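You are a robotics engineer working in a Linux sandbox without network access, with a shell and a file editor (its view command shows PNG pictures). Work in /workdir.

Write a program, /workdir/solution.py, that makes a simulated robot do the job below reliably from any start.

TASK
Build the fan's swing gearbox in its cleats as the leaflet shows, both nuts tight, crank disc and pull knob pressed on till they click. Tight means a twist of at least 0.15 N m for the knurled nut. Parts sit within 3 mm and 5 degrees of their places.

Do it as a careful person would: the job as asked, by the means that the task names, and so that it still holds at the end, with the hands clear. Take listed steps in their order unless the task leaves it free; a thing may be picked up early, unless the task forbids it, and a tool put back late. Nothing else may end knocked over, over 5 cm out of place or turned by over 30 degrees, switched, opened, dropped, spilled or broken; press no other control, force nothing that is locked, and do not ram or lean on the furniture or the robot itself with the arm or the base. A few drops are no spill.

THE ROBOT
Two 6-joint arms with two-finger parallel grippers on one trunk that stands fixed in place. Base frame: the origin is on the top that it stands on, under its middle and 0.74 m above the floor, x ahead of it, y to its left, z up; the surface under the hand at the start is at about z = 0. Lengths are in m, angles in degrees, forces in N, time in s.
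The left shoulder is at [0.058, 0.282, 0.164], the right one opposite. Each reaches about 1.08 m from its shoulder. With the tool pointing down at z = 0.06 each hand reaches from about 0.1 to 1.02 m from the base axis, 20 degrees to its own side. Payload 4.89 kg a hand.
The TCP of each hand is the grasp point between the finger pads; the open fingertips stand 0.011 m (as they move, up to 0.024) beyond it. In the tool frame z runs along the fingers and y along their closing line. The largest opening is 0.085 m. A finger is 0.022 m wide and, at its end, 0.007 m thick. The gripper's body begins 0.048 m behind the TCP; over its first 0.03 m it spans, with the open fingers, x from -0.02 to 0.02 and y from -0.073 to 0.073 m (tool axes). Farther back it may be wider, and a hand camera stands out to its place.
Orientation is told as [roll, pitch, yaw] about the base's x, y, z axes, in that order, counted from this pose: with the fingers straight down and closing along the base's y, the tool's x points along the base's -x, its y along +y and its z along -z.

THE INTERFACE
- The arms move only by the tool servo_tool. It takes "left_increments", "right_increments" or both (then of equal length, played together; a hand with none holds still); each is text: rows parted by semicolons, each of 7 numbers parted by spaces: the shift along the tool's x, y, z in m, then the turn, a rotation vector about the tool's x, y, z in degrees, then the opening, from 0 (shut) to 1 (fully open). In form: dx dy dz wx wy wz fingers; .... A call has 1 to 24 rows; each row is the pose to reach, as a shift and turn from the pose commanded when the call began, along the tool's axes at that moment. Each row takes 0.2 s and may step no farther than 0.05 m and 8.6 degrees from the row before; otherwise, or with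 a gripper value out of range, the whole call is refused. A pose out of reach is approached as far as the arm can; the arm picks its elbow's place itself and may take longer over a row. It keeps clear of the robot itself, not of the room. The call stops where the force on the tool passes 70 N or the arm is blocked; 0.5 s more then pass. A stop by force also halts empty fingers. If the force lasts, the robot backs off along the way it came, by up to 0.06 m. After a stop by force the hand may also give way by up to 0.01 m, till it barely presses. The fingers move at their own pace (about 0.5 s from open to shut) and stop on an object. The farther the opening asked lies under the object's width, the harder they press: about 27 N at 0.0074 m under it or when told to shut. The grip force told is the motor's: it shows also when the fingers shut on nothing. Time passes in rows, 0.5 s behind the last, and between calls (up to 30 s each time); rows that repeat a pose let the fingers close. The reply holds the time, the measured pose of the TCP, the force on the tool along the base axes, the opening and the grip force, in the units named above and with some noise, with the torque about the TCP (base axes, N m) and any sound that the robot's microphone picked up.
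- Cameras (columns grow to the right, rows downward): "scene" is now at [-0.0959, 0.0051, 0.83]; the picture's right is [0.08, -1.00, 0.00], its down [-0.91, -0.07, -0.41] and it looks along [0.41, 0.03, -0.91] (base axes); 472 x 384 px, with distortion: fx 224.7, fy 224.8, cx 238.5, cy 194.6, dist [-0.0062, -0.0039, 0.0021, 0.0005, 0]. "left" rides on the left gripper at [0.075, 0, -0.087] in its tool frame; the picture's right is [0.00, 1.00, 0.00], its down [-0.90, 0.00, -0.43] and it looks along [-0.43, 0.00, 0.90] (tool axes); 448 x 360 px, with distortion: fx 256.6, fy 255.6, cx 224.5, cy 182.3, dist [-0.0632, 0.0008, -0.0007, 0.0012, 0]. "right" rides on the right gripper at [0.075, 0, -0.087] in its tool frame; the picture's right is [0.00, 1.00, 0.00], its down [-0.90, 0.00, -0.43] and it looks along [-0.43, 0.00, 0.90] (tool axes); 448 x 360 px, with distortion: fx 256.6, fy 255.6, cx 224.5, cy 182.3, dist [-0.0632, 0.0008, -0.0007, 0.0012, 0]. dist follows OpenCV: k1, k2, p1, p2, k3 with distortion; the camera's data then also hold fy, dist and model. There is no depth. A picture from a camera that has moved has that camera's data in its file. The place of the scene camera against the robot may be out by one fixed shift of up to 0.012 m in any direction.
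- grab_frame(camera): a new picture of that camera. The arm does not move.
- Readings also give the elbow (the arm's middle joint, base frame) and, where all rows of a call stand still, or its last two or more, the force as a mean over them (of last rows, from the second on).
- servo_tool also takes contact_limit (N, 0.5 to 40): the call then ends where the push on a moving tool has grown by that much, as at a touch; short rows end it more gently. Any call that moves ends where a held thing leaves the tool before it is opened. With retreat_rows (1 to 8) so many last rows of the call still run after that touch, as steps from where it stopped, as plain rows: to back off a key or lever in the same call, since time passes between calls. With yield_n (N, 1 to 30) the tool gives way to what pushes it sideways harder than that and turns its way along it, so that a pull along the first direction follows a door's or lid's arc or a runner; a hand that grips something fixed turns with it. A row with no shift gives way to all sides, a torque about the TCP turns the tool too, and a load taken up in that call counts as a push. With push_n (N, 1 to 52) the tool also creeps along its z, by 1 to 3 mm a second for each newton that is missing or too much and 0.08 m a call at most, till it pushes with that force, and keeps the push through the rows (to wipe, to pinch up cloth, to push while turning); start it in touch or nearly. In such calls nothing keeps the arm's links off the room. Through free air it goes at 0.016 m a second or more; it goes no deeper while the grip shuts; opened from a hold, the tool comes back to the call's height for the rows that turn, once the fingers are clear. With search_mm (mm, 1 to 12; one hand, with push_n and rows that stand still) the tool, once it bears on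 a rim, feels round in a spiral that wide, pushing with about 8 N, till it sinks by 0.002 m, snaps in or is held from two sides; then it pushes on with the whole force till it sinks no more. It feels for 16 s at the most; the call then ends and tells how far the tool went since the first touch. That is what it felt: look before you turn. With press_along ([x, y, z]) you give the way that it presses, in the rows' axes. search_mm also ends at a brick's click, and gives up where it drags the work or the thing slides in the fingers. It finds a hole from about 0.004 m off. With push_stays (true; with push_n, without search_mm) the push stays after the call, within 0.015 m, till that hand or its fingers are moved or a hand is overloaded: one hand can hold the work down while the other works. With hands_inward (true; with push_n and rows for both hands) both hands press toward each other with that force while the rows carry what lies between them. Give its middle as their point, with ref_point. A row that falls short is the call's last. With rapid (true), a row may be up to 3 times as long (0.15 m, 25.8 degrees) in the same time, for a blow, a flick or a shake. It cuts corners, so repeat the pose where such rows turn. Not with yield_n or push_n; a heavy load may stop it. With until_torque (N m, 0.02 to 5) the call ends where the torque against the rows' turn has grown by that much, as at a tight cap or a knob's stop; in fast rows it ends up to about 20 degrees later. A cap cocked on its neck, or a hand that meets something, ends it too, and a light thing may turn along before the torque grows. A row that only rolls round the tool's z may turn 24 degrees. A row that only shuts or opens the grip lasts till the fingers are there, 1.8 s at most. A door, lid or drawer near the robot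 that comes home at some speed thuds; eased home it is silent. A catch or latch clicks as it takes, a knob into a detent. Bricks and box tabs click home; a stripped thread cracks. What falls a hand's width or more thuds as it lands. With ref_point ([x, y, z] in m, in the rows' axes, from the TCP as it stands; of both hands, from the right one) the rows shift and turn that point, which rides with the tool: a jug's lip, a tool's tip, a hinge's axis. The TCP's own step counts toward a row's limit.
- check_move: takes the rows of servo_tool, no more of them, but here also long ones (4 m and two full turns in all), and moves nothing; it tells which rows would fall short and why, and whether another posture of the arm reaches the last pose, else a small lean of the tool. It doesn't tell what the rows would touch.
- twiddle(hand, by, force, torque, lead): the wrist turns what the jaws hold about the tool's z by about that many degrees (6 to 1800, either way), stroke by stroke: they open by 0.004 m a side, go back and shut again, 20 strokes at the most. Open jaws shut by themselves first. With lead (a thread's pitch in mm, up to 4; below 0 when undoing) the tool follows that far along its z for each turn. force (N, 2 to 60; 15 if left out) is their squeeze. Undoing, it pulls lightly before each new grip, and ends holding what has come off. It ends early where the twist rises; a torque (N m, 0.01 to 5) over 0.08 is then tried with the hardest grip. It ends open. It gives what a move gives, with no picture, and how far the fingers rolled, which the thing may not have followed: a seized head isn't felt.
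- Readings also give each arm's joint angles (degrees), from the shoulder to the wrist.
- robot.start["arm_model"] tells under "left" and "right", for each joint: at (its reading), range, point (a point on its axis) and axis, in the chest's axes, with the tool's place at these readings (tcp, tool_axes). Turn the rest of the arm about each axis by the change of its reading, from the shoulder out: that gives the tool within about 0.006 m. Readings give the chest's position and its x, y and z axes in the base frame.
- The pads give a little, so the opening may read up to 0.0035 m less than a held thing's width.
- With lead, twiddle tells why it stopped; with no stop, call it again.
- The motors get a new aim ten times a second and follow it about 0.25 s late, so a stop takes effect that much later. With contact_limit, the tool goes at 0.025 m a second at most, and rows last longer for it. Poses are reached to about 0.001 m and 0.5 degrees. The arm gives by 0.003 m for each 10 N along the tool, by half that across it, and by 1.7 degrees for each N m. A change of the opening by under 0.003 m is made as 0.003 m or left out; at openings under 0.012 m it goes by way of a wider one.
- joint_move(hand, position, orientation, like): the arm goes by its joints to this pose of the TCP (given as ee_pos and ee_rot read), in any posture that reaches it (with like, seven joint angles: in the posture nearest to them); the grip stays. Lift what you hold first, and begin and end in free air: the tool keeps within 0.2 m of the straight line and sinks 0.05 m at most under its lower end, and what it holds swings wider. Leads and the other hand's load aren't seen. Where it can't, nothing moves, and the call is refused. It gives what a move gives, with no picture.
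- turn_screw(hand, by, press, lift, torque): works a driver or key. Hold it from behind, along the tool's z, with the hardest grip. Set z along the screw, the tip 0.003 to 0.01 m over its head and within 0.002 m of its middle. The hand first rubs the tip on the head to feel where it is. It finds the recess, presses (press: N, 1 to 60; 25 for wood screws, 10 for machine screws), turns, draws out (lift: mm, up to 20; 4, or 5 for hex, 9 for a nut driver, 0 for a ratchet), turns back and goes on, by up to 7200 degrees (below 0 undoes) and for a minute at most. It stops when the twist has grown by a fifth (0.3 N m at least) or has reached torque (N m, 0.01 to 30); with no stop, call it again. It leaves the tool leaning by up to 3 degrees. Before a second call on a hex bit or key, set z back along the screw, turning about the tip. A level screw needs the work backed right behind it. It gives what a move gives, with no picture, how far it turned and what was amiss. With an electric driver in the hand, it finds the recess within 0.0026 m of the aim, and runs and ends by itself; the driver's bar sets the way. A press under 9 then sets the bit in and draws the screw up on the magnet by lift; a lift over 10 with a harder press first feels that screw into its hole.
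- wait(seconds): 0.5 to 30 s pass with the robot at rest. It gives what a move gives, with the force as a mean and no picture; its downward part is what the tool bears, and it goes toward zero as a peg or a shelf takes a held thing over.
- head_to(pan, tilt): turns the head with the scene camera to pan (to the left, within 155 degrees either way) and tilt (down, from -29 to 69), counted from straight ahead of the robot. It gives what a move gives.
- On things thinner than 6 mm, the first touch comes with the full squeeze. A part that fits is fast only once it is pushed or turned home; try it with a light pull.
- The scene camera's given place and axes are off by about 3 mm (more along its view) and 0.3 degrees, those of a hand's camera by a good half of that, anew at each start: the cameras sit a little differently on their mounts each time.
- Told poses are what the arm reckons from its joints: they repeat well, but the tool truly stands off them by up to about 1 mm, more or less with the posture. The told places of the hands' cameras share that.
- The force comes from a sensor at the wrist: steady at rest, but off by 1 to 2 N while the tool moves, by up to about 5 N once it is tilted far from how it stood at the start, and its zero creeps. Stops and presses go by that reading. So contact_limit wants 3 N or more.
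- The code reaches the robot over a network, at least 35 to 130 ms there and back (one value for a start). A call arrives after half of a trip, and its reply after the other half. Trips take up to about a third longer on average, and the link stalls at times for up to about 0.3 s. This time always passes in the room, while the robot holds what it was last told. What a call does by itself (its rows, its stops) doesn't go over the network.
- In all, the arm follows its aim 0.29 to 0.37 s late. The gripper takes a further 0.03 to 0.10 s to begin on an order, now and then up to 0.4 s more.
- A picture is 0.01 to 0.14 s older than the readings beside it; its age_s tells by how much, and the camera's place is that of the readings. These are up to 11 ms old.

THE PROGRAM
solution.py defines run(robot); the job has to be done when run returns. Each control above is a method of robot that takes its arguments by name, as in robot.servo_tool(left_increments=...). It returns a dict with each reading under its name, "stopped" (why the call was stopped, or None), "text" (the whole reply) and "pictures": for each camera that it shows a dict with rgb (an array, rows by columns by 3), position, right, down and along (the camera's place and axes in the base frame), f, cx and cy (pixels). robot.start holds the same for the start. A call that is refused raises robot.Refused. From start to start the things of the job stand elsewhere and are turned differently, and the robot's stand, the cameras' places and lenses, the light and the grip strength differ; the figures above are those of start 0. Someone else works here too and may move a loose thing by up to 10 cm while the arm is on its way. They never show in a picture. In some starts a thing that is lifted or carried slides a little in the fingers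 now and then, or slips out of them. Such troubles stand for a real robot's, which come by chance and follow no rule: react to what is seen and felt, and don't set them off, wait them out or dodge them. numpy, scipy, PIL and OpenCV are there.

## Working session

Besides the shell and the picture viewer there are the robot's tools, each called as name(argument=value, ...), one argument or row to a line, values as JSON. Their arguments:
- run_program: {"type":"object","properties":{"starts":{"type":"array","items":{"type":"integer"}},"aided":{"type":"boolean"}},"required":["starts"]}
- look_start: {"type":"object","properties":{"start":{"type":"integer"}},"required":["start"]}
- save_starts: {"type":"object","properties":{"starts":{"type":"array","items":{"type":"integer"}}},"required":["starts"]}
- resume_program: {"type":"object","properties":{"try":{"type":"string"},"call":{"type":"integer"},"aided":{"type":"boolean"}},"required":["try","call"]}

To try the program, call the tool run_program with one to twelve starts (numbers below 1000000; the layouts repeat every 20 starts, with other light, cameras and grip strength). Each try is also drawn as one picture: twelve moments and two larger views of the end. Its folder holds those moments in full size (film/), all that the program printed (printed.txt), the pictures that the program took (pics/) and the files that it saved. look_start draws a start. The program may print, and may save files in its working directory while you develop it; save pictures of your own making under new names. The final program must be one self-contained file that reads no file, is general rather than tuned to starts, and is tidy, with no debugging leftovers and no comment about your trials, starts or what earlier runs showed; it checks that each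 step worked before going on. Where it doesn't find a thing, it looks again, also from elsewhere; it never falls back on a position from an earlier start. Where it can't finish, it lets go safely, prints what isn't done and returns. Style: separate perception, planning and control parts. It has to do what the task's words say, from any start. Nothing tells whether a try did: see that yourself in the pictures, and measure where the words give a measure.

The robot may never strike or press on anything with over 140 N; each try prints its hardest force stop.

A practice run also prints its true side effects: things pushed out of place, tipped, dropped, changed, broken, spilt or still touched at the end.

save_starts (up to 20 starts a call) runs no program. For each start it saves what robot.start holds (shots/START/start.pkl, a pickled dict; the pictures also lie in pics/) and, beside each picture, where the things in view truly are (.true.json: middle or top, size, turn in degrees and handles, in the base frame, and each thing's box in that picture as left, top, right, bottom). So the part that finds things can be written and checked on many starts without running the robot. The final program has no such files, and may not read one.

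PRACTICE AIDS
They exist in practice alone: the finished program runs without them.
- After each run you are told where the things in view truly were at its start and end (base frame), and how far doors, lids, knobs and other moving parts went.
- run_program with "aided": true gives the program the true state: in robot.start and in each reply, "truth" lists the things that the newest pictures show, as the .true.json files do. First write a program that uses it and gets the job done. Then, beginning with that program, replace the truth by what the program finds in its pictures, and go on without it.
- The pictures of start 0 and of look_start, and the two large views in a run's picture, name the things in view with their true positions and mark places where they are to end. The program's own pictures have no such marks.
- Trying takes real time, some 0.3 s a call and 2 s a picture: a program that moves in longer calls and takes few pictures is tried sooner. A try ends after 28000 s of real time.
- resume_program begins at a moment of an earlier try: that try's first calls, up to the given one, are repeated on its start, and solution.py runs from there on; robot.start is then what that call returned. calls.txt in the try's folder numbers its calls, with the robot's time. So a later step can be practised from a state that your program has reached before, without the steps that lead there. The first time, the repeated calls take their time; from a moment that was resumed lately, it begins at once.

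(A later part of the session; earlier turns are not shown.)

View /tmp/ov0.png

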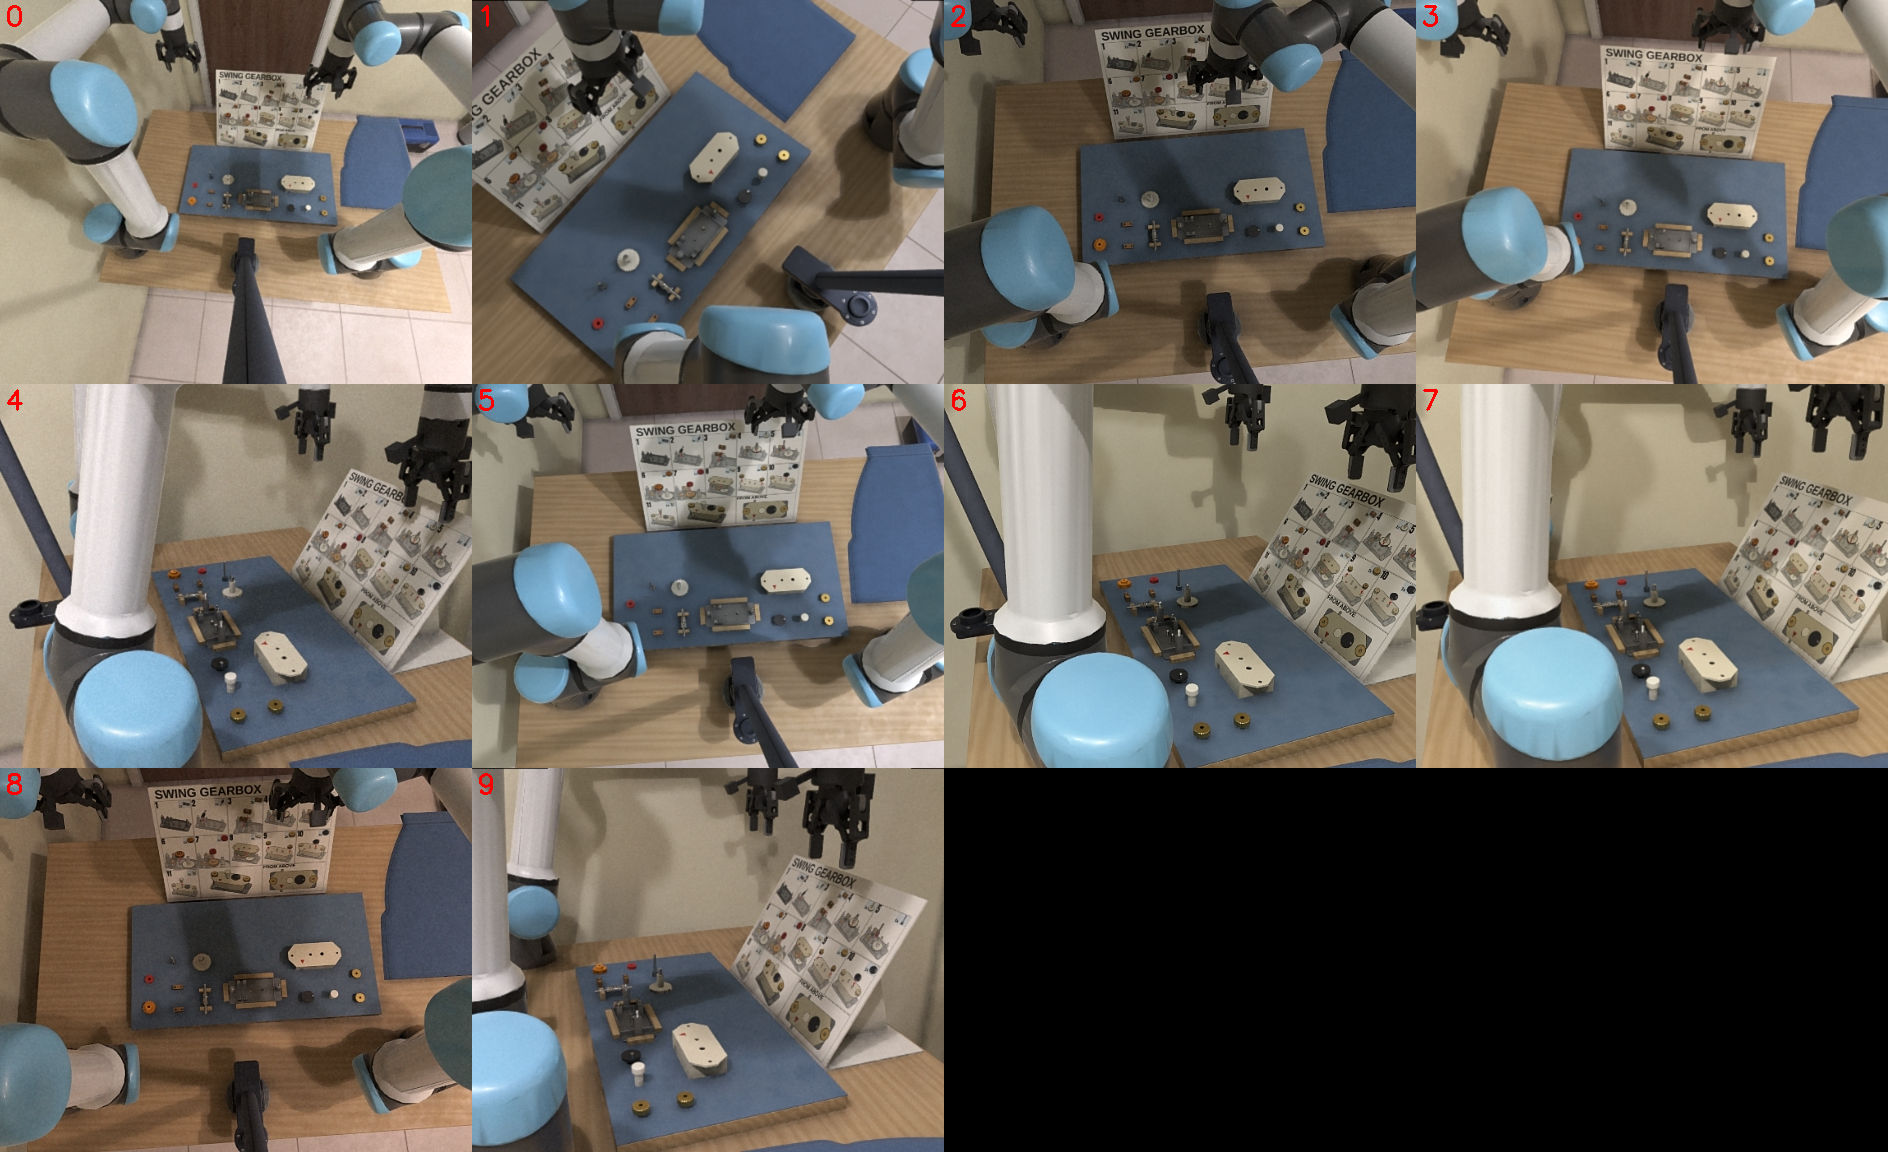

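View /tmp/ov1.png

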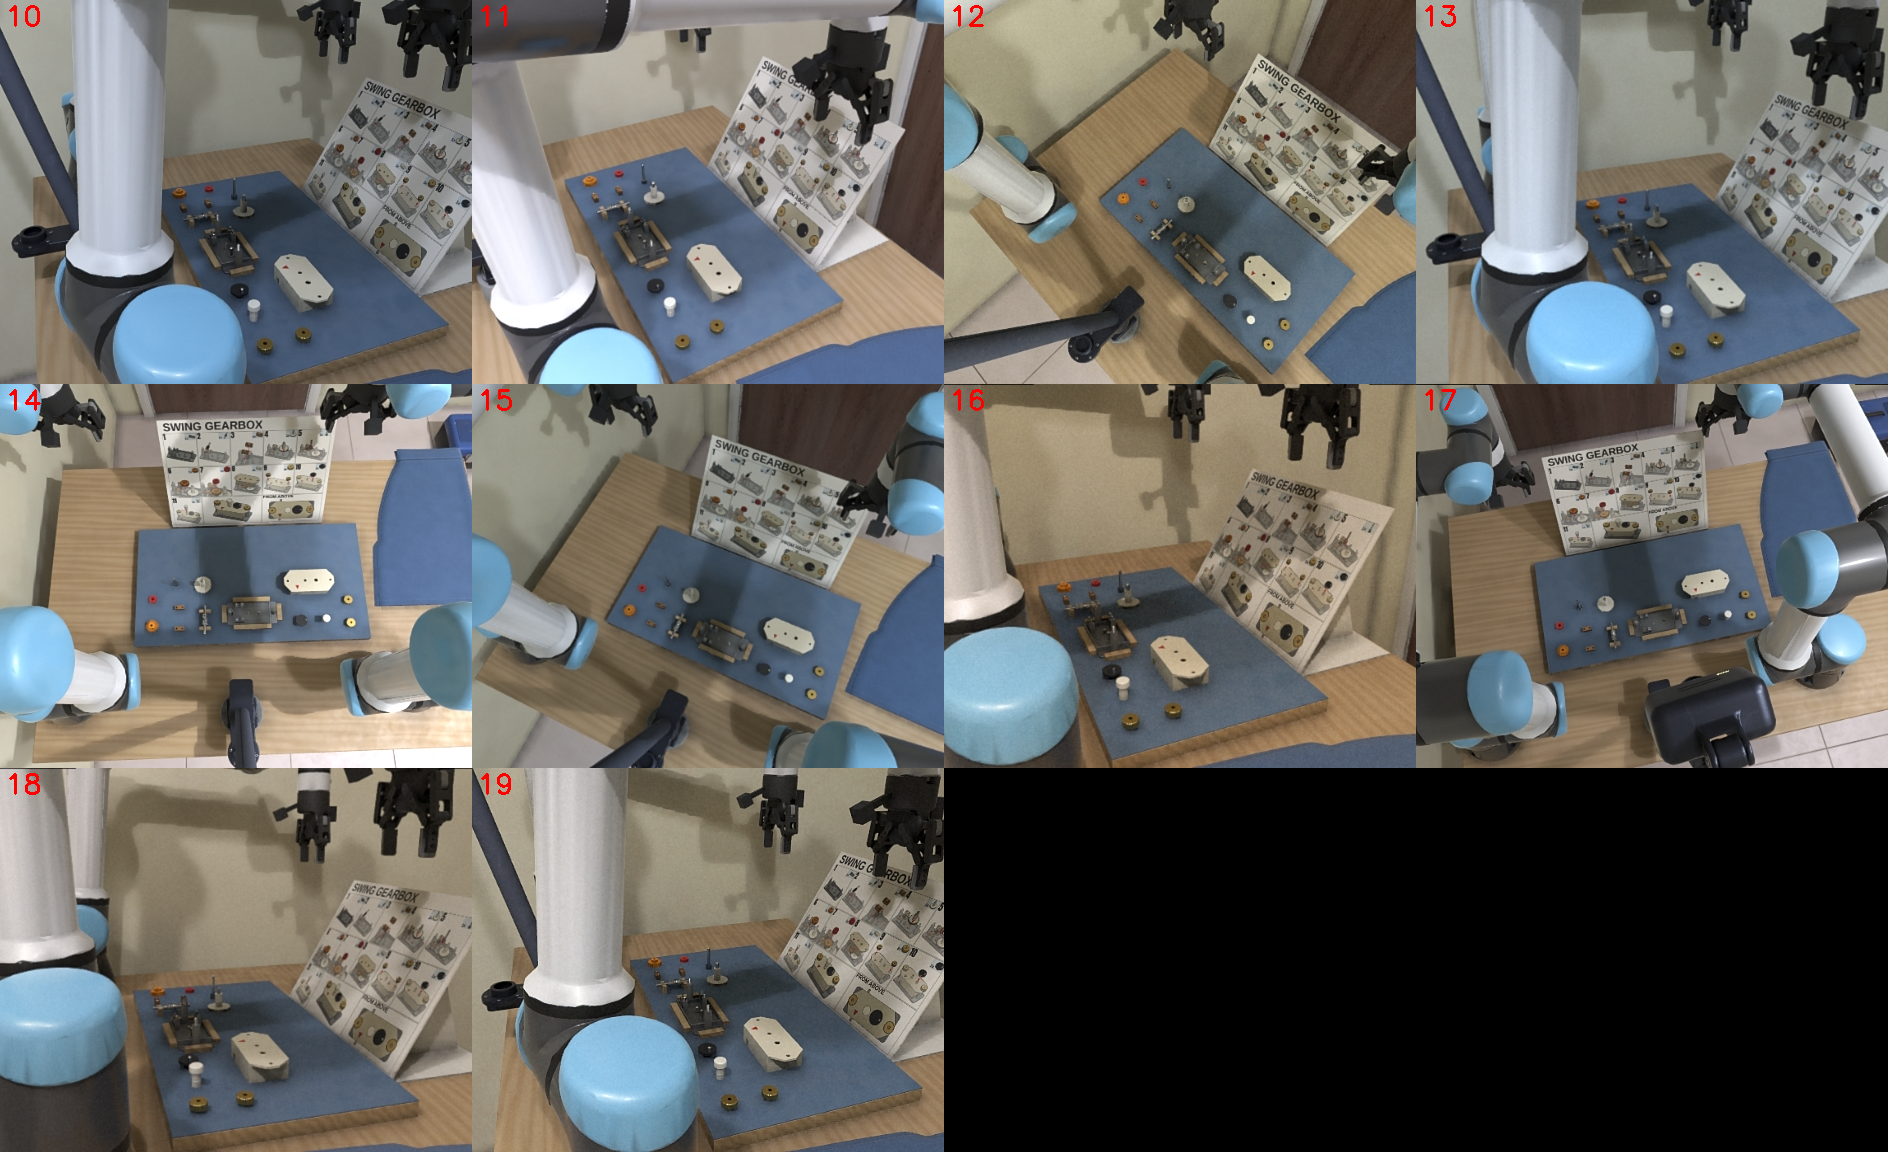

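```bash
mkdir -p /workdir/dev && cd /workdir && cat > dev/base.py <<'E'
import numpy as np, cv2, pickle, time
from scipy.spatial.transform import Rotation as Rot
DOWN = np.diag([-1.0, 1.0, -1.0])
def rpy(r=0,p=0,y=0):
    return Rot.from_euler('xyz',[r,p,y],degrees=True).as_matrix()@DOWN
CAM=np.array([0.075,0,-0.087])
class Arm:
    def __init__(s,robot,side):
        s.r=robot; s.side=side; s.last=robot.start; s.sync(robot.start); s.open=min(1,robot.start[side+'_gripper_width']/0.085)
    def sync(s,rep):
        s.p=np.array(rep[s.side+'_ee_pos'],float); s.R=rpy(*rep[s.side+'_ee_rot'])
    def rows(s,poses,**kw):
        txt=';'.join(' '.join('%.5f'%v for v in [*(s.R.T@(p-s.p)),*Rot.from_matrix(s.R.T@R).as_rotvec(degrees=True),o]) for p,R,o in poses)
        rep=s.r.servo_tool(**{s.side+'_increments':txt},**kw)
        s.p,s.R,s.open=np.array(poses[-1][0],float),poses[-1][1],poses[-1][2]
        if rep['stopped']:
            print('STOP',rep['stopped']); s.sync(rep)
        s.last=rep
        return rep
    def go(s,p=None,R=None,o=None,step=0.04,hold=0,**kw):
        p=s.p if p is None else np.array(p,float); R=s.R if R is None else R; o=s.open if o is None else o
        rv=Rot.from_matrix(s.R.T@R).as_rotvec()
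        n=max(1,int(np.ceil(max(np.linalg.norm(p-s.p)/step,np.degrees(np.linalg.norm(rv))/8))))
        P=[(s.p+(p-s.p)*k/n,s.R@Rot.from_rotvec(rv*k/n).as_matrix(),o) for k in range(1,n+1)]
        P+=[P[-1]]*hold
        for i in range(0,len(P),24):
            rep=s.rows(P[i:i+24],**kw)
            if rep['stopped']: break
        return rep
    def cam_to(s,c,R,**kw):
        return s.go(np.array(c)-R@CAM,R,**kw)
    def aim(s,target,dist,R,**kw):
        along=R@np.array([-0.43,0,0.903])
        return s.cam_to(np.array(target)-along*dist,R,**kw)
    def shot(s,name):
        rep=s.r.grab_frame(camera=s.side)
        pic=rep['pictures'][s.side]
        pickle.dump({'pic':pic,'pos':s.last[s.side+'_ee_pos'],'rot':s.last[s.side+'_ee_rot'],'truth':rep.get('truth'),'w':s.last[s.side+'_gripper_width']},open(name+'.pkl','wb'))
        return pic
E
cat > dev/e1.py <<'E'
def run(robot):
    L=Arm(robot,'left'); Rr=Arm(robot,'right')
    t=time.time()
    rep=Rr.go([0.35,-0.2,0.32],hold=1)
    print(time.time()-t, rep.keys(), rep['pictures'].keys(), rep['text'])
    print(rep.get('truth'))
    # leaflet
    R=rpy(0,-32,0)
    bot=np.array([0.505,-0.05,0.0]); up=np.array([0.17,0,0.265]); 
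    k=0
    for v in (0.72,0.45,0.2):
        for y in (-0.125,0,0.125):
            Rr.aim(bot+up*v+[0,y,0],0.165,R,hold=2)
            print(k,Rr.last['right_ee_pos'],Rr.p,Rr.last['right_ee_rot'])
            Rr.shot('leaf%d'%k); k+=1
    g=robot.grab_frame(camera='right'); print(g.keys(), g['text'])
E
cat dev/base.py dev/e1.py > solution.py
```

```text
(no output)
```

run_program(
  starts=[0],
  aided=true,
)

```text
start 0: the program ran to its end; ended at 21 s after 20 calls; force stops 0; side effects: none; picture: runs/003_start0/film.png
truly, at the start (base frame, m): worm shaft middle [0.227, 0.085, 0.039], turned -90.0 degrees; bearing block middle [0.207, 0.15, 0.03], turned -90.0 degrees; bearing block middle [0.262, 0.15, 0.03], turned -90.0 degrees; large crank gear middle [0.322, 0.09, 0.047], turned -90.0 degrees; worm wheel middle [0.217, 0.22, 0.032], turned -90.0 degrees; clutch ring middle [0.287, 0.22, 0.028], turned -90.0 degrees; gearbox cover middle [0.317, -0.185, 0.039], turned -90.0 degrees; knurled nut middle [0.207, -0.285, 0.031], turned -90.0 degrees; knurled nut middle [0.267, -0.285, 0.031], turned -90.0 degrees; crank disc middle [0.217, -0.16, 0.035], turned -90.0 degrees; pull knob middle [0.217, -0.22, 0.04], turned -90.0 degrees; leaflet middle [0.599, -0.051, 0.133], turned -91.0 degrees; blue job board middle [0.327, -0.035, 0.02], turned -90.0 degrees; gear case middle [0.242, -0.035, 0.05], turned -90.0 degrees; blue work shorts middle [0.49, -0.547, 0.004], its own corners (two of the hem, then the upper outer ends) [[0.254, -0.363, 0.002], [0.253, -0.374, 0.008], [0.731, -0.492, 0.007], [0.731, -0.488, -0.002]], the middle of its top edge [0.73, -0.687, 0.0], 53% lying open
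truly, at the end (base frame, m): worm shaft middle [0.227, 0.085, 0.039], turned -90.0 degrees; bearing block middle [0.207, 0.15, 0.03], turned -90.0 degrees; bearing block middle [0.262, 0.15, 0.03], turned -90.0 degrees; large crank gear middle [0.322, 0.09, 0.047], turned -90.0 degrees; worm wheel middle [0.217, 0.22, 0.032], turned -90.0 degrees; clutch ring middle [0.287, 0.22, 0.028], turned -90.0 degrees; gearbox cover middle [0.317, -0.185, 0.039], turned -90.0 degrees; knurled nut middle [0.207, -0.285, 0.031], turned -90.0 degrees; knurled nut middle [0.267, -0.285, 0.031], turned -90.0 degrees; crank disc middle [0.217, -0.16, 0.035], turned -90.0 degrees; pull knob middle [0.217, -0.22, 0.04], turned -90.0 degrees; leaflet middle [0.599, -0.051, 0.133], turned -91.0 degrees; blue job board middle [0.327, -0.035, 0.02], turned -90.0 degrees; gear case middle [0.242, -0.035, 0.05], turned -90.0 degrees
ntre': [0.262, 0.15, 0.03], 'size': [0.023, 0.01, 0.011], 'yaw': -90.0, 'tilt': 0, 'foot_top_z': [0.024, 0.035]}, {'name': 'large crank gear', 'centre': [0.322, 0.09, 0.047], 'size': [0.043, 0.043, 0.045], 'yaw': -90.0, 'tilt': 0, 'foot_top_z': [0.024, 0.069]}, {'name': 'worm wheel', 'centre': [0.217, 0.22, 0.032], 'size': [0.029, 0.029, 0.015], 'yaw': -90.0, 'tilt': 0, 'foot_top_z': [0.024, 0.039]}, {'name': 'clutch ring', 'centre': [0.287, 0.22, 0.028], 'size': [0.02, 0.02, 0.008], 'yaw': -90.0, 'tilt': 0, 'foot_top_z': [0.024, 0.032]}, {'name': 'gearbox cover', 'centre': [0.317, -0.185, 0.039], 'size': [0.128, 0.058, 0.03], 'yaw': -90.0, 'tilt': 0, 'foot_top_z': [0.024, 0.054]}, {'name': 'knurled nut', 'centre': [0.207, -0.285, 0.031], 'size': [0.023, 0.023, 0.013], 'yaw': -90.0, 'tilt': 0, 'foot_top_z': [0.024, 0.037]}, {'name': 'knurled nut', 'centre': [0.267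, -0.285, 0.031], 'size': [0.023, 0.023, 0.013], 'yaw': -90.0, 'tilt': 0, 'foot_top_z': [0.024, 0.037]}, {'name': 'crank disc', 'centre': [0.217, -0.16, 0.035], 'size': [0.03, 0.03, 0.022], 'yaw': -90.0, 'tilt': 0, 'foot_top_z': [0.024, 0.046]}, {'name': 'pull knob', 'centre': [0.217, -0.22, 0.04], 'size': [0.019, 0.019, 0.031], 'yaw': -90.0, 'tilt': 0, 'foot_top_z': [0.024, 0.055]}, {'name': 'blue job board', 'centre': [0.327, -0.035, 0.02], 'size': [0.6, 0.32, 0.04], 'yaw': -90.0, 'tilt': 0, 'foot_top_z': [0.0, 0.04]}, {'name': 'gear case', 'centre': [0.242, -0.035, 0.05], 'size': [0.128, 0.058, 0.051], 'yaw': -90.0, 'tilt': 0, 'foot_top_z': [0.024, 0.075]}, {'name': 'leaflet', 'centre': [0.599, -0.051, 0.133], 'size': [0.42, 0.193, 0.265], 'yaw': -91.0, 'tilt': 0, 'foot_top_z': [0.0, 0.265]}]
0 [0.5975, -0.1751, 0.2457] [ 0.59798225 -0.175       0.24552091] [-0.2, -31.9, 0.0]
1 [0.5979, -0.0494, 0.2458] [ 0.59798225 -0.05        0.24552091] [-0.2, -31.9, 0.0]
2 [0.598, 0.0754, 0.2457] [0.59798225 0.075      0.24552091] [-0.2, -31.9, 0.0]
3 [0.552, -0.1746, 0.1742] [ 0.55208225 -0.175       0.17397091] [-0.1, -32.0, 0.0]
4 [0.5518, -0.0494, 0.1742] [ 0.55208225 -0.05        0.17397091] [-0.1, -32.0, 0.0]
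5 [0.5523, 0.0755, 0.1741] [0.55208225 0.075      0.17397091] [-0.1, -32.0, 0.0]
6 [0.5099, -0.1748, 0.108] [ 0.50958225 -0.175       0.10772091] [-0.1, -32.0, 0.0]
7 [0.5098, -0.0499, 0.1078] [ 0.50958225 -0.05        0.10772091] [-0.1, -32.0, 0.0]
8 [0.5091, 0.0751, 0.1083] [0.50958225 0.075      0.10772091] [-0.1, -32.0, 0.0]
dict_keys(['stopped', 'text', 'taken', 'truth', 'pictures']) taken
```

```bash
cd /workdir; ls -R runs/003_start0 | head -80; cut -c1-700 runs/003_start0/printed.txt | head -30; cat runs/003_start0/calls.txt | cut -c1-200|head
```

```text
runs/003_start0:
calls.txt
film
film.png
leaf0.pkl
leaf1.pkl
leaf2.pkl
leaf3.pkl
leaf4.pkl
leaf5.pkl
leaf6.pkl
leaf7.pkl
leaf8.pkl
pics
printed.txt
solution.py

runs/003_start0/film:
00_0s.png
01_0s.png
02_6s.png
03_6s.png
04_6s.png
05_13s.png
06_13s.png
07_19s.png
08_19s.png
09_19s.png
10_21s.png
11_21s.png

runs/003_start0/pics:
000_left.json
000_left.png
000_right.json
000_right.png
000_scene.json
000_scene.png
003_right.json
003_right.png
006_right.json
006_right.png
008_right.json
008_right.png
010_right.json
010_right.png
013_right.json
013_right.png
015_right.json
015_right.png
017_right.json
017_right.png
020_right.json
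020_right.png
022_right.json
022_right.png
023_right.json
023_right.png
0.9679179191589355 dict_keys(['stopped', 'text', 't', 'left_ee_pos', 'left_ee_rot', 'left_force', 'left_ft_torque', 'left_gripper_width', 'left_grip_force', 'left_joint angles', 'left_elbow', 'right_ee_pos', 'right_ee_rot', 'right_force', 'right_ft_torque', 'right_gripper_width', 'right_grip_force', 'right_joint angles', 'right_elbow', "right joints allow a turn about the tool's z of", 'chest position', 'chest axes', 'head pan, tilt', 'truth', 'pictures']) dict_keys([]) t: 1.8
left_ee_pos: [0.631, 0.2777, 0.2803]
left_ee_rot: [0.0, 0.0, 0.1]
left_force: [0.2, -0.2, 0.2]
left_ft_torque: [0.03, 0.04, 0.01]
left_gripper_width: 0.0851
left_grip_force: 0.0
left_joint angles: [0.8, 11.6, 0.0, 86.9, 98.5, 90.0, 0.9]
left_elbow: [0.145, 0.4119, 0.5801]
right_ee_pos: [0.3497, -0.1999, 0.32]
right_ee_rot: [0.0, 0.0, 0.0]
right_force: [0.0, -0.2, 0.2]
right_ft_torque: [0.04, -0.01, 0.01]
right_gripper_width: 0.0851
right_grip_force: 0.0
right_joint angles: [15.6, -21.2, 0.0, 110.9, 89.8, 90.0, 15.6]
right_elbow: [-0.0898, -0.4548, 0.5599]
right joints allow a turn about the tool's z of: [160.0, -190.0]
chest position: [-0.0, -0.0002, 0.1638]
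chest axes: [[1.0, -0.0001, 0.0], [0.0001, 1.0, 0.0], [0.0, 0.0, 1.0]]
head pan, tilt: [4.5, 66.0]
[{'name': 'worm shaft', 'centre': [0.227, 0.085, 0.039], 'size': [0.013, 0.072, 0.013], 'yaw': -90.0, 'tilt': 0, 'foot_top_z': [0.033, 0.045]}, {'name': 'bearing block', 'centre': [0.207, 0.15, 0.03], 'size': [0.023, 0.01, 0.011], 'yaw': -90.0, 'tilt': 0, 'foot_top_z': [0.024, 0.035]}, {'name': 'bearing block', 'centre': [0.262, 0.15, 0.03], 'size': [0.023, 0.01, 0.011], 'yaw': -90.0, 'tilt': 0, 'foot_top_z': [0.024, 0.035]}, {'name': 'large crank gear', 'centre': [0.322, 0.09, 0.047], 'size': [0.043, 0.043, 0.045], 'yaw': -90.0, 'tilt': 0, 'foot_top_z': [0.024, 0.069]}, {'name': 'worm wheel', 'centre': [0.217, 0.22, 0.032], 'size': [0.029, 0.029, 0.015], 'yaw': -90.0, 'tilt': 0, 'foot_top_z
0 [0.5975, -0.1751, 0.2457] [ 0.59798225 -0.175       0.24552091] [-0.2, -31.9, 0.0]
1 [0.5979, -0.0494, 0.2458] [ 0.59798225 -0.05        0.24552091] [-0.2, -31.9, 0.0]
2 [0.598, 0.0754, 0.2457] [0.59798225 0.075      0.24552091] [-0.2, -31.9, 0.0]
3 [0.552, -0.1746, 0.1742] [ 0.55208225 -0.175       0.17397091] [-0.1, -32.0, 0.0]
4 [0.5518, -0.0494, 0.1742] [ 0.55208225 -0.05        0.17397091] [-0.1, -32.0, 0.0]
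5 [0.5523, 0.0755, 0.1741] [0.55208225 0.075      0.17397091] [-0.1, -32.0, 0.0]
6 [0.5099, -0.1748, 0.108] [ 0.50958225 -0.175       0.10772091] [-0.1, -32.0, 0.0]
7 [0.5098, -0.0499, 0.1078] [ 0.50958225 -0.05        0.10772091] [-0.1, -32.0, 0.0]
1 1.8 s servo_tool
2 4.3 s servo_tool
3 4.4 s grab_frame
4 6.3 s servo_tool
5 6.4 s grab_frame
6 8.2 s servo_tool
7 8.3 s grab_frame
8 10.8 s servo_tool
9 10.9 s grab_frame
10 12.8 s servo_tool
```

```bash
cd /workdir; cat > dev/mont.py <<'E'
import sys,pickle,cv2,numpy as np
# mont.py out scale cols rot files...
out,sc,cols,rot=sys.argv[1],float(sys.argv[2]),int(sys.argv[3]),int(sys.argv[4])
ims=[]
for f in sys.argv[5:]:
    im=pickle.load(open(f,'rb'))['pic']['rgb'][...,::-1] if f.endswith('pkl') else cv2.imread(f)
    if rot: im=im[::-1,::-1]
    im=cv2.resize(np.ascontiguousarray(im),None,fx=sc,fy=sc,interpolation=cv2.INTER_CUBIC)
    cv2.putText(im,f.split('/')[-1][:-4],(4,16),0,0.55,(0,255,255),1); ims.append(im)
h=max(i.shape[0] for i in ims); w=max(i.shape[1] for i in ims)
ims=[np.pad(i,((0,h-i.shape[0]),(0,w-i.shape[1]),(0,0))) for i in ims]
while len(ims)%cols: ims.append(ims[0]*0)
cv2.imwrite(out,np.vstack([np.hstack(ims[r:r+cols]) for r in range(0,len(ims),cols)]))
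E
python3 dev/mont.py /tmp/a.png 1.4 3 1 runs/003_start0/leaf{2,1,0,5,4,3,8,7,6}.pkl
```

```text
(no output)
```

View /tmp/a.png

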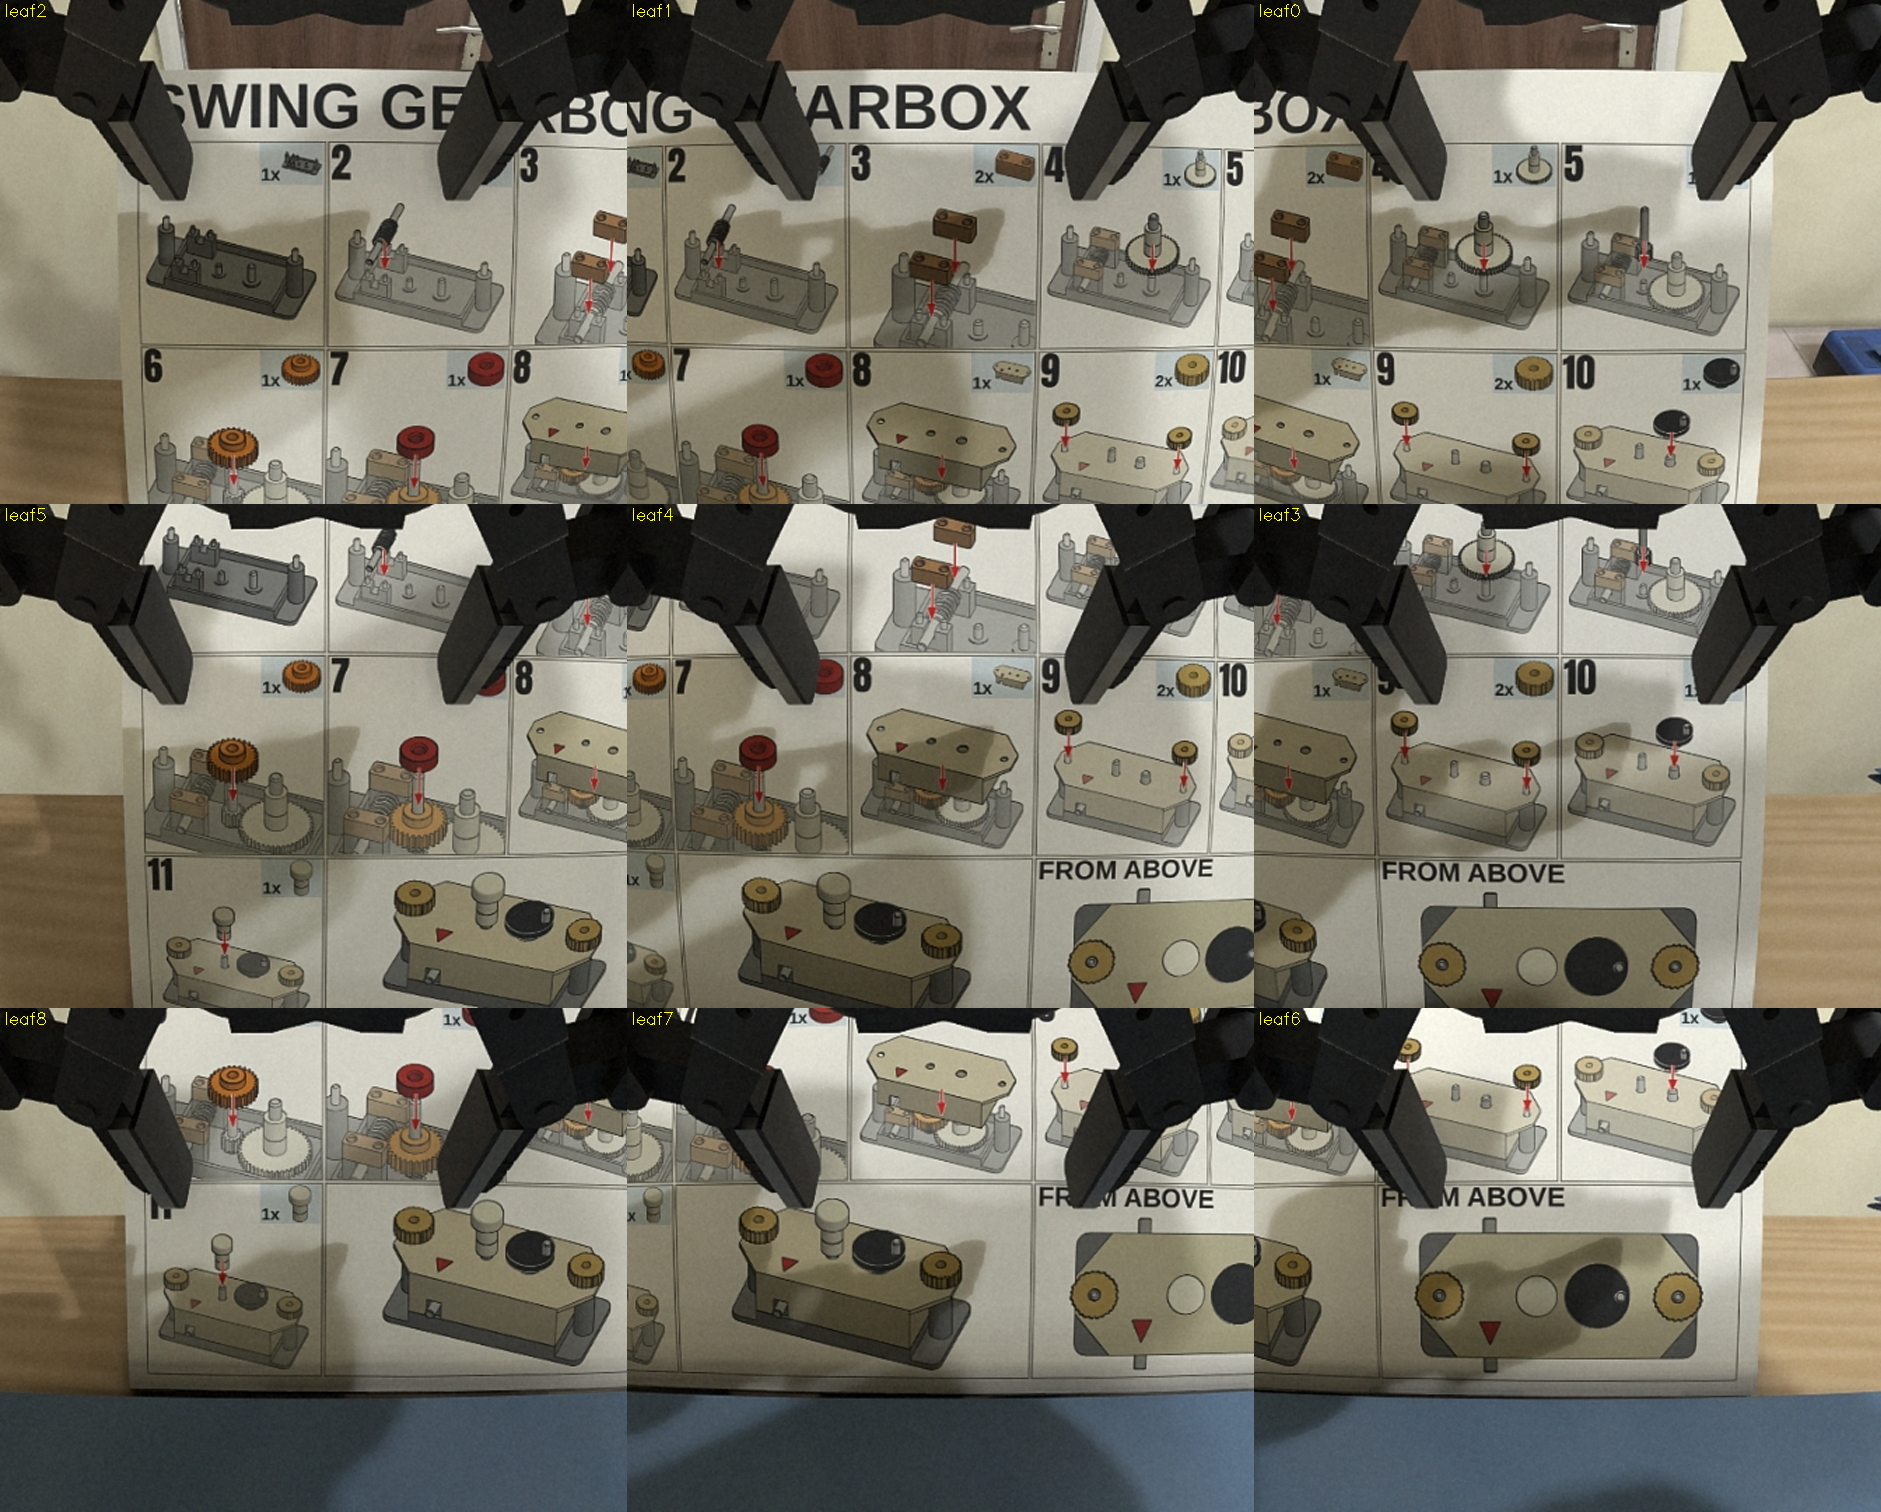

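```bash
cd /workdir; cat > /tmp/z.py <<'E'
import pickle,cv2,numpy as np
def L(k): return np.ascontiguousarray(pickle.load(open(f'runs/003_start0/leaf{k}.pkl','rb'))['pic']['rgb'][::-1,::-1,::-1])
def c(k,x,y,w=135,h=125): 
    im=L(k)[y:y+h,x:x+w].astype(np.float32); im=np.clip(im/np.percentile(im,90)*235,0,255).astype(np.uint8)
    return cv2.resize(im,None,fx=4.5,fy=4.5,interpolation=cv2.INTER_LANCZOS4)
ims=[c(2,98,125),c(2,232,125),c(1,158,125),c(1,292,125),c(0,220,125),c(5,100,135)]
cv2.imwrite('/tmp/a.png',np.vstack([np.hstack(ims[:3]),np.hstack(ims[3:])]))
E
python3 /tmp/z.py
cat > dev/e2.py <<'E'
def run(robot):
    L=Arm(robot,'left'); Rr=Arm(robot,'right')
    b=np.array([0.327,-0.035,0])
    Rr.go([0.35,-0.35,0.32])
    L.go([0.35,0.2,0.30])
    def views(A,name,t,lst):
        for k,(p,y,d) in enumerate(lst):
            R=rpy(0,p,y)
            A.go([*A.p[:2],max(A.p[2],0.16)])
            along=R@np.array([-0.43,0,0.903]); tp=np.array(t)-along*d-R@CAM
            A.go([*tp[:2],max(0.16,tp[2])],R)
            A.go(tp,R,hold=2)
            print(name,k,A.last[A.side+'_ee_pos'],A.p.round(4),A.last[A.side+'_ee_rot'])
            A.shot('%s%d'%(name,k))
    case=b+[-0.085,0,0.04]
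    views(L,'case',case,[(25.5,0,0.17),(0,0,0.165),(0,-90,0.165),(-25,-90,0.2),(0,90,0.165),(-25,0,0.2)])
    views(L,'worm',b+[-0.1,0.13,0.035],[(25.5,0,0.16),(0,0,0.155),(-25,-90,0.17),(-25,0,0.17)])
    views(L,'gear',b+[0,0.16,0.04],[(25.5,0,0.17),(0,0,0.165),(-25,0,0.19)])
    views(L,'wheel',b+[-0.08,0.22,0.03],[(25.5,0,0.16),(0,-90,0.15),(-25,-90,0.17)])
    L.go([*L.p[:2],0.25]); L.go([0.35,0.35,0.3],rpy())
    views(Rr,'cover',b+[-0.01,-0.15,0.05],[(25.5,0,0.16),(-25,0,0.17),(-25,90,0.19)])
    views(Rr,'knob',b+[-0.11,-0.185,0.04],[(25.5,0,0.16),(0,0,0.15),(-30,0,0.17),(-30,90,0.17)])
E
cat dev/base.py dev/e2.py > solution.py
```

```text
(no output)
```

View /tmp/a.png

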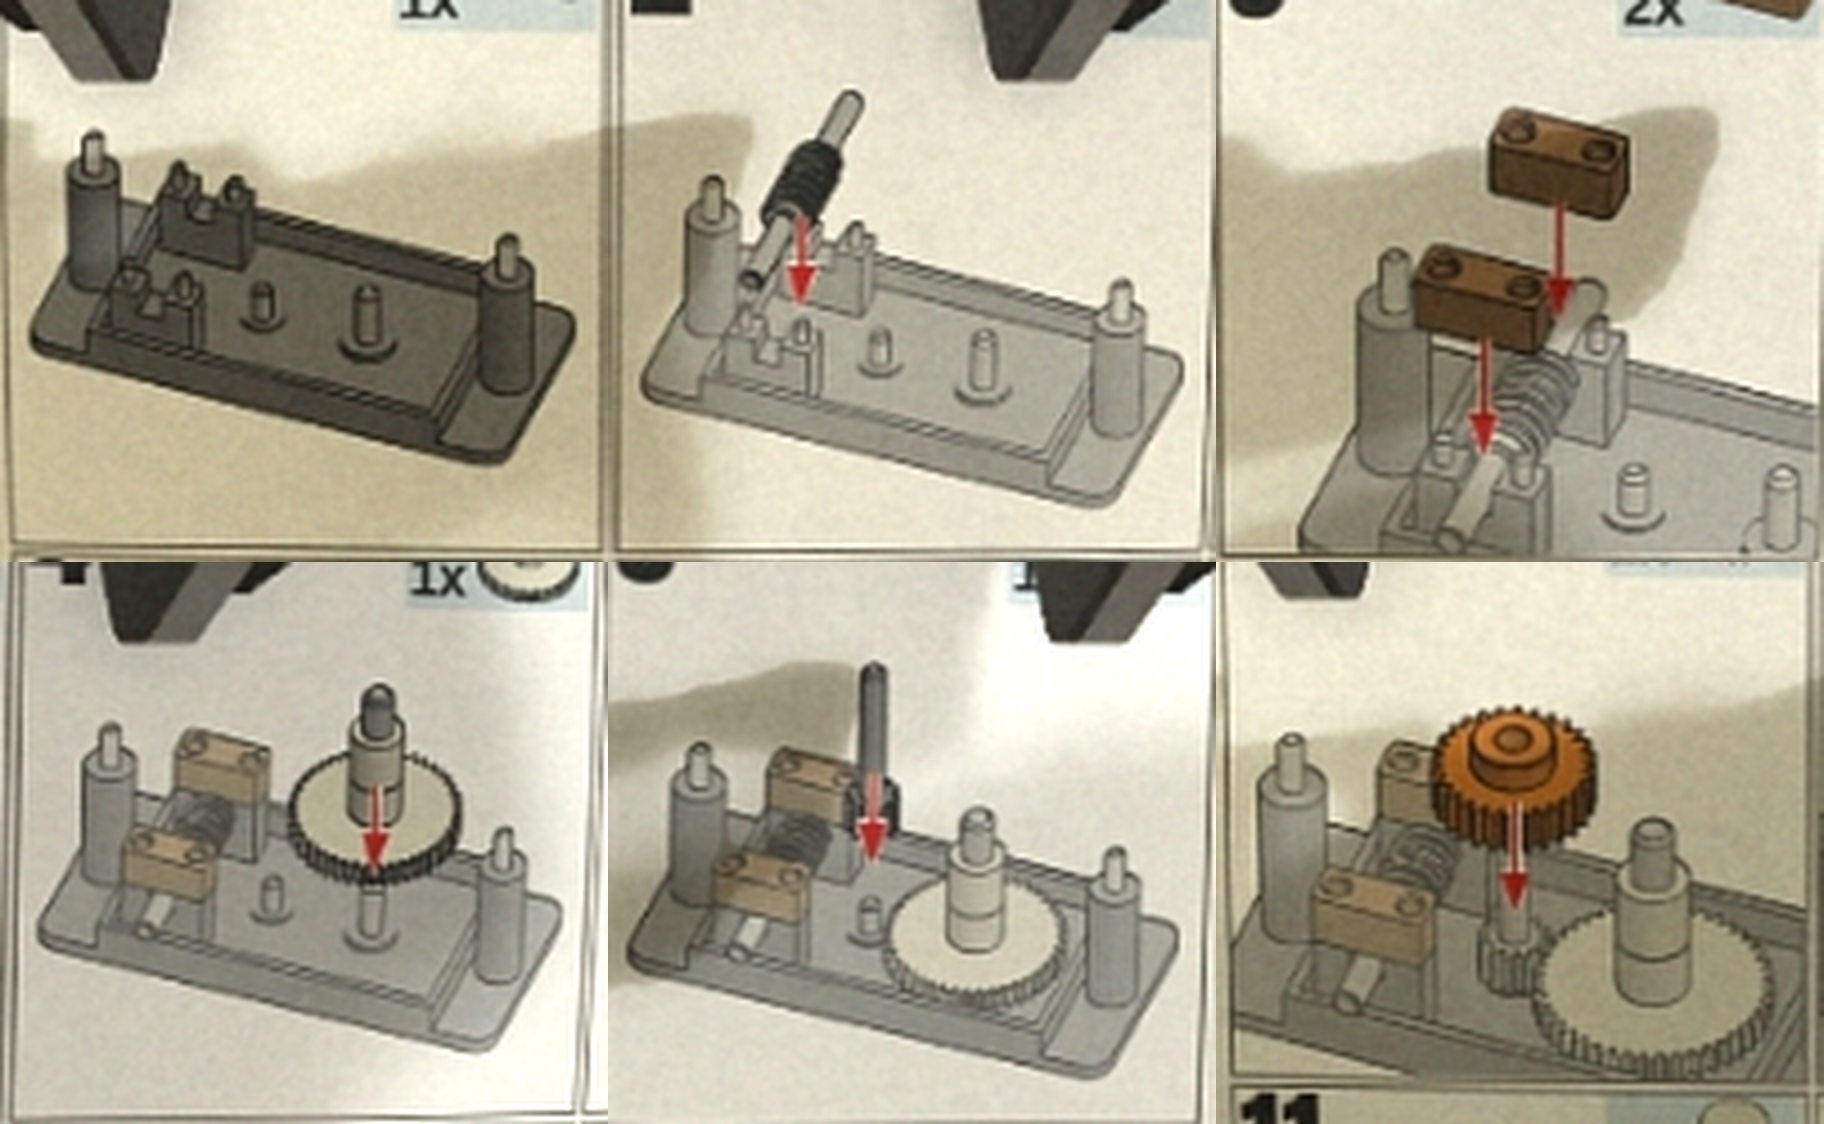

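run_program(
  starts=[0],
  aided=true,
)

```text
start 0: the program ran to its end; ended at 119 s after 96 calls; force stops 0; side effects: none; picture: runs/004_start0/film.png
truly, at the start (base frame, m): worm shaft middle [0.227, 0.085, 0.039], turned -90.0 degrees; bearing block middle [0.207, 0.15, 0.03], turned -90.0 degrees; bearing block middle [0.262, 0.15, 0.03], turned -90.0 degrees; large crank gear middle [0.322, 0.09, 0.047], turned -90.0 degrees; worm wheel middle [0.217, 0.22, 0.032], turned -90.0 degrees; clutch ring middle [0.287, 0.22, 0.028], turned -90.0 degrees; gearbox cover middle [0.317, -0.185, 0.039], turned -90.0 degrees; knurled nut middle [0.207, -0.285, 0.031], turned -90.0 degrees; knurled nut middle [0.267, -0.285, 0.031], turned -90.0 degrees; crank disc middle [0.217, -0.16, 0.035], turned -90.0 degrees; pull knob middle [0.217, -0.22, 0.04], turned -90.0 degrees; leaflet middle [0.599, -0.051, 0.133], turned -91.0 degrees; blue job board middle [0.327, -0.035, 0.02], turned -90.0 degrees; gear case middle [0.242, -0.035, 0.05], turned -90.0 degrees; blue work shorts middle [0.49, -0.547, 0.004], its own corners (two of the hem, then the upper outer ends) [[0.254, -0.363, 0.002], [0.253, -0.374, 0.008], [0.731, -0.492, 0.007], [0.731, -0.488, -0.002]], the middle of its top edge [0.73, -0.687, 0.0], 53% lying open
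truly, at the end (base frame, m): worm shaft middle [0.227, 0.085, 0.039], turned -90.0 degrees; bearing block middle [0.207, 0.15, 0.03], turned -90.0 degrees; bearing block middle [0.262, 0.15, 0.03], turned -90.0 degrees; large crank gear middle [0.322, 0.09, 0.047], turned -90.0 degrees; pinion spindle middle [0.327, 0.16, 0.05], turned -90.0 degrees; worm wheel middle [0.217, 0.22, 0.032], turned -90.0 degrees; clutch ring middle [0.287, 0.22, 0.028], turned -90.0 degrees; gearbox cover middle [0.41, -0.223, 0.039], turned -82.0 degrees; knurled nut middle [0.207, -0.285, 0.031], turned -90.0 degrees; knurled nut middle [0.267, -0.285, 0.031], turned -90.0 degrees; crank disc middle [0.217, -0.16, 0.035], turned -90.0 degrees; pull knob middle [0.217, -0.22, 0.04], turned -90.0 degrees; gear case middle [0.242, -0.035, 0.05], turned -90.0 degrees; blue job board middle [0.327, -0.035, 0.02], turned -90.0 degrees; leaflet middle [0.599, -0.051, 0.133], turned -91.0 degrees
case 0 [0.2724, -0.0349, 0.0992] [ 0.2723 -0.035   0.0992] [-0.1, 25.6, 0.1]
case 1 [0.2462, -0.0347, 0.102] [ 0.246 -0.035  0.102] [0.0, -0.1, 0.1]
case 2 [0.2423, -0.0388, 0.102] [ 0.242 -0.039  0.102] [-0.1, -0.1, -90.0]
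case 3 [0.2421, 0.015, 0.1204] [0.242  0.0145 0.1202] [0.3, -24.9, -90.2]
case 4 [0.242, -0.0306, 0.1015] [ 0.242 -0.031  0.102] [0.1, 0.1, 89.9]
case 5 [0.1928, -0.0349, 0.1202] [ 0.1925 -0.035   0.1202] [-0.1, -25.2, 0.1]
worm 0 [0.2572, 0.0955, 0.0843] [0.2573 0.095  0.0842] [0.0, 25.4, 0.1]
worm 1 [0.235, 0.0955, 0.088] [0.2354 0.095  0.088 ] [0.0, -0.1, 0.1]
worm 2 [0.2267, 0.1217, 0.0965] [0.227  0.1214 0.0961] [0.1, -25.0, -89.9]
STOP stopped in row 7 (left hand): the arm was blocked (forearm on something outside); the commanded pose is now the measured one
STOP stopped in row 2 (left hand): the arm was blocked; the commanded pose is now the measured one
worm 3 [0.2202, 0.1123, 0.1597] [0.2202 0.1123 0.1597] [-0.4, -24.7, -50.1]
gear 0 [0.3572, 0.1257, 0.0995] [0.3573 0.125  0.0992] [0.1, 25.4, 0.3]
gear 1 [0.3307, 0.1259, 0.1019] [0.331 0.125 0.102] [-0.2, -0.3, 0.3]
gear 2 [0.2851, 0.1254, 0.1135] [0.2852 0.125  0.1138] [-0.1, -25.1, 0.4]
wheel 0 [0.2769, 0.1854, 0.0792] [0.2773 0.185  0.0792] [-0.1, 25.2, 0.1]
wheel 1 [0.2469, 0.1752, 0.0781] [0.247  0.1745 0.0784] [0.2, 0.0, -89.9]
wheel 2 [0.2464, 0.2111, 0.0914] [0.247  0.2114 0.0911] [0.1, -25.2, -89.9]
cover 0 [0.3473, -0.1845, 0.0993] [ 0.3473 -0.185   0.0992] [-0.2, 25.5, -0.1]
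cover 1 [0.2911, -0.1846, 0.1111] [ 0.2906 -0.185   0.1111] [0.1, -25.0, 0.0]
cover 2 [0.3166, -0.2264, 0.1238] [ 0.317  -0.2268  0.1238] [0.1, -25.2, 90.0]
knob 0 [0.247, -0.2195, 0.0896] [ 0.2473 -0.22    0.0892] [-0.2, 25.4, 0.0]
knob 1 [0.2274, -0.2196, 0.0888] [ 0.2275 -0.22    0.0884] [0.2, -0.1, 0.1]
knob 2 [0.1851, -0.2194, 0.1373] [ 0.1854 -0.22    0.0985] [-0.1, -29.9, 0.1]
knob 3 [0.1935, -0.2275, 0.1974] [ 0.217  -0.2516  0.0985] [-0.2, -30.0, 23.1]
```

```bash
cd /workdir; r=runs/004_start0; python3 dev/mont.py /tmp/a.png 2 2 1 $r/case{0,1,2,3}.pkl;python3 dev/mont.py /tmp/b.png 1.4 3 1 $r/worm{0,1,2}.pkl $r/gear{0,1,2}.pkl $r/wheel{0,1,2}.pkl;python3 dev/mont.py /tmp/c.png 1.4 3 1 $r/cover{0,1,2}.pkl $r/knob{0,1,2}.pkl
```

```text
(no output)
```

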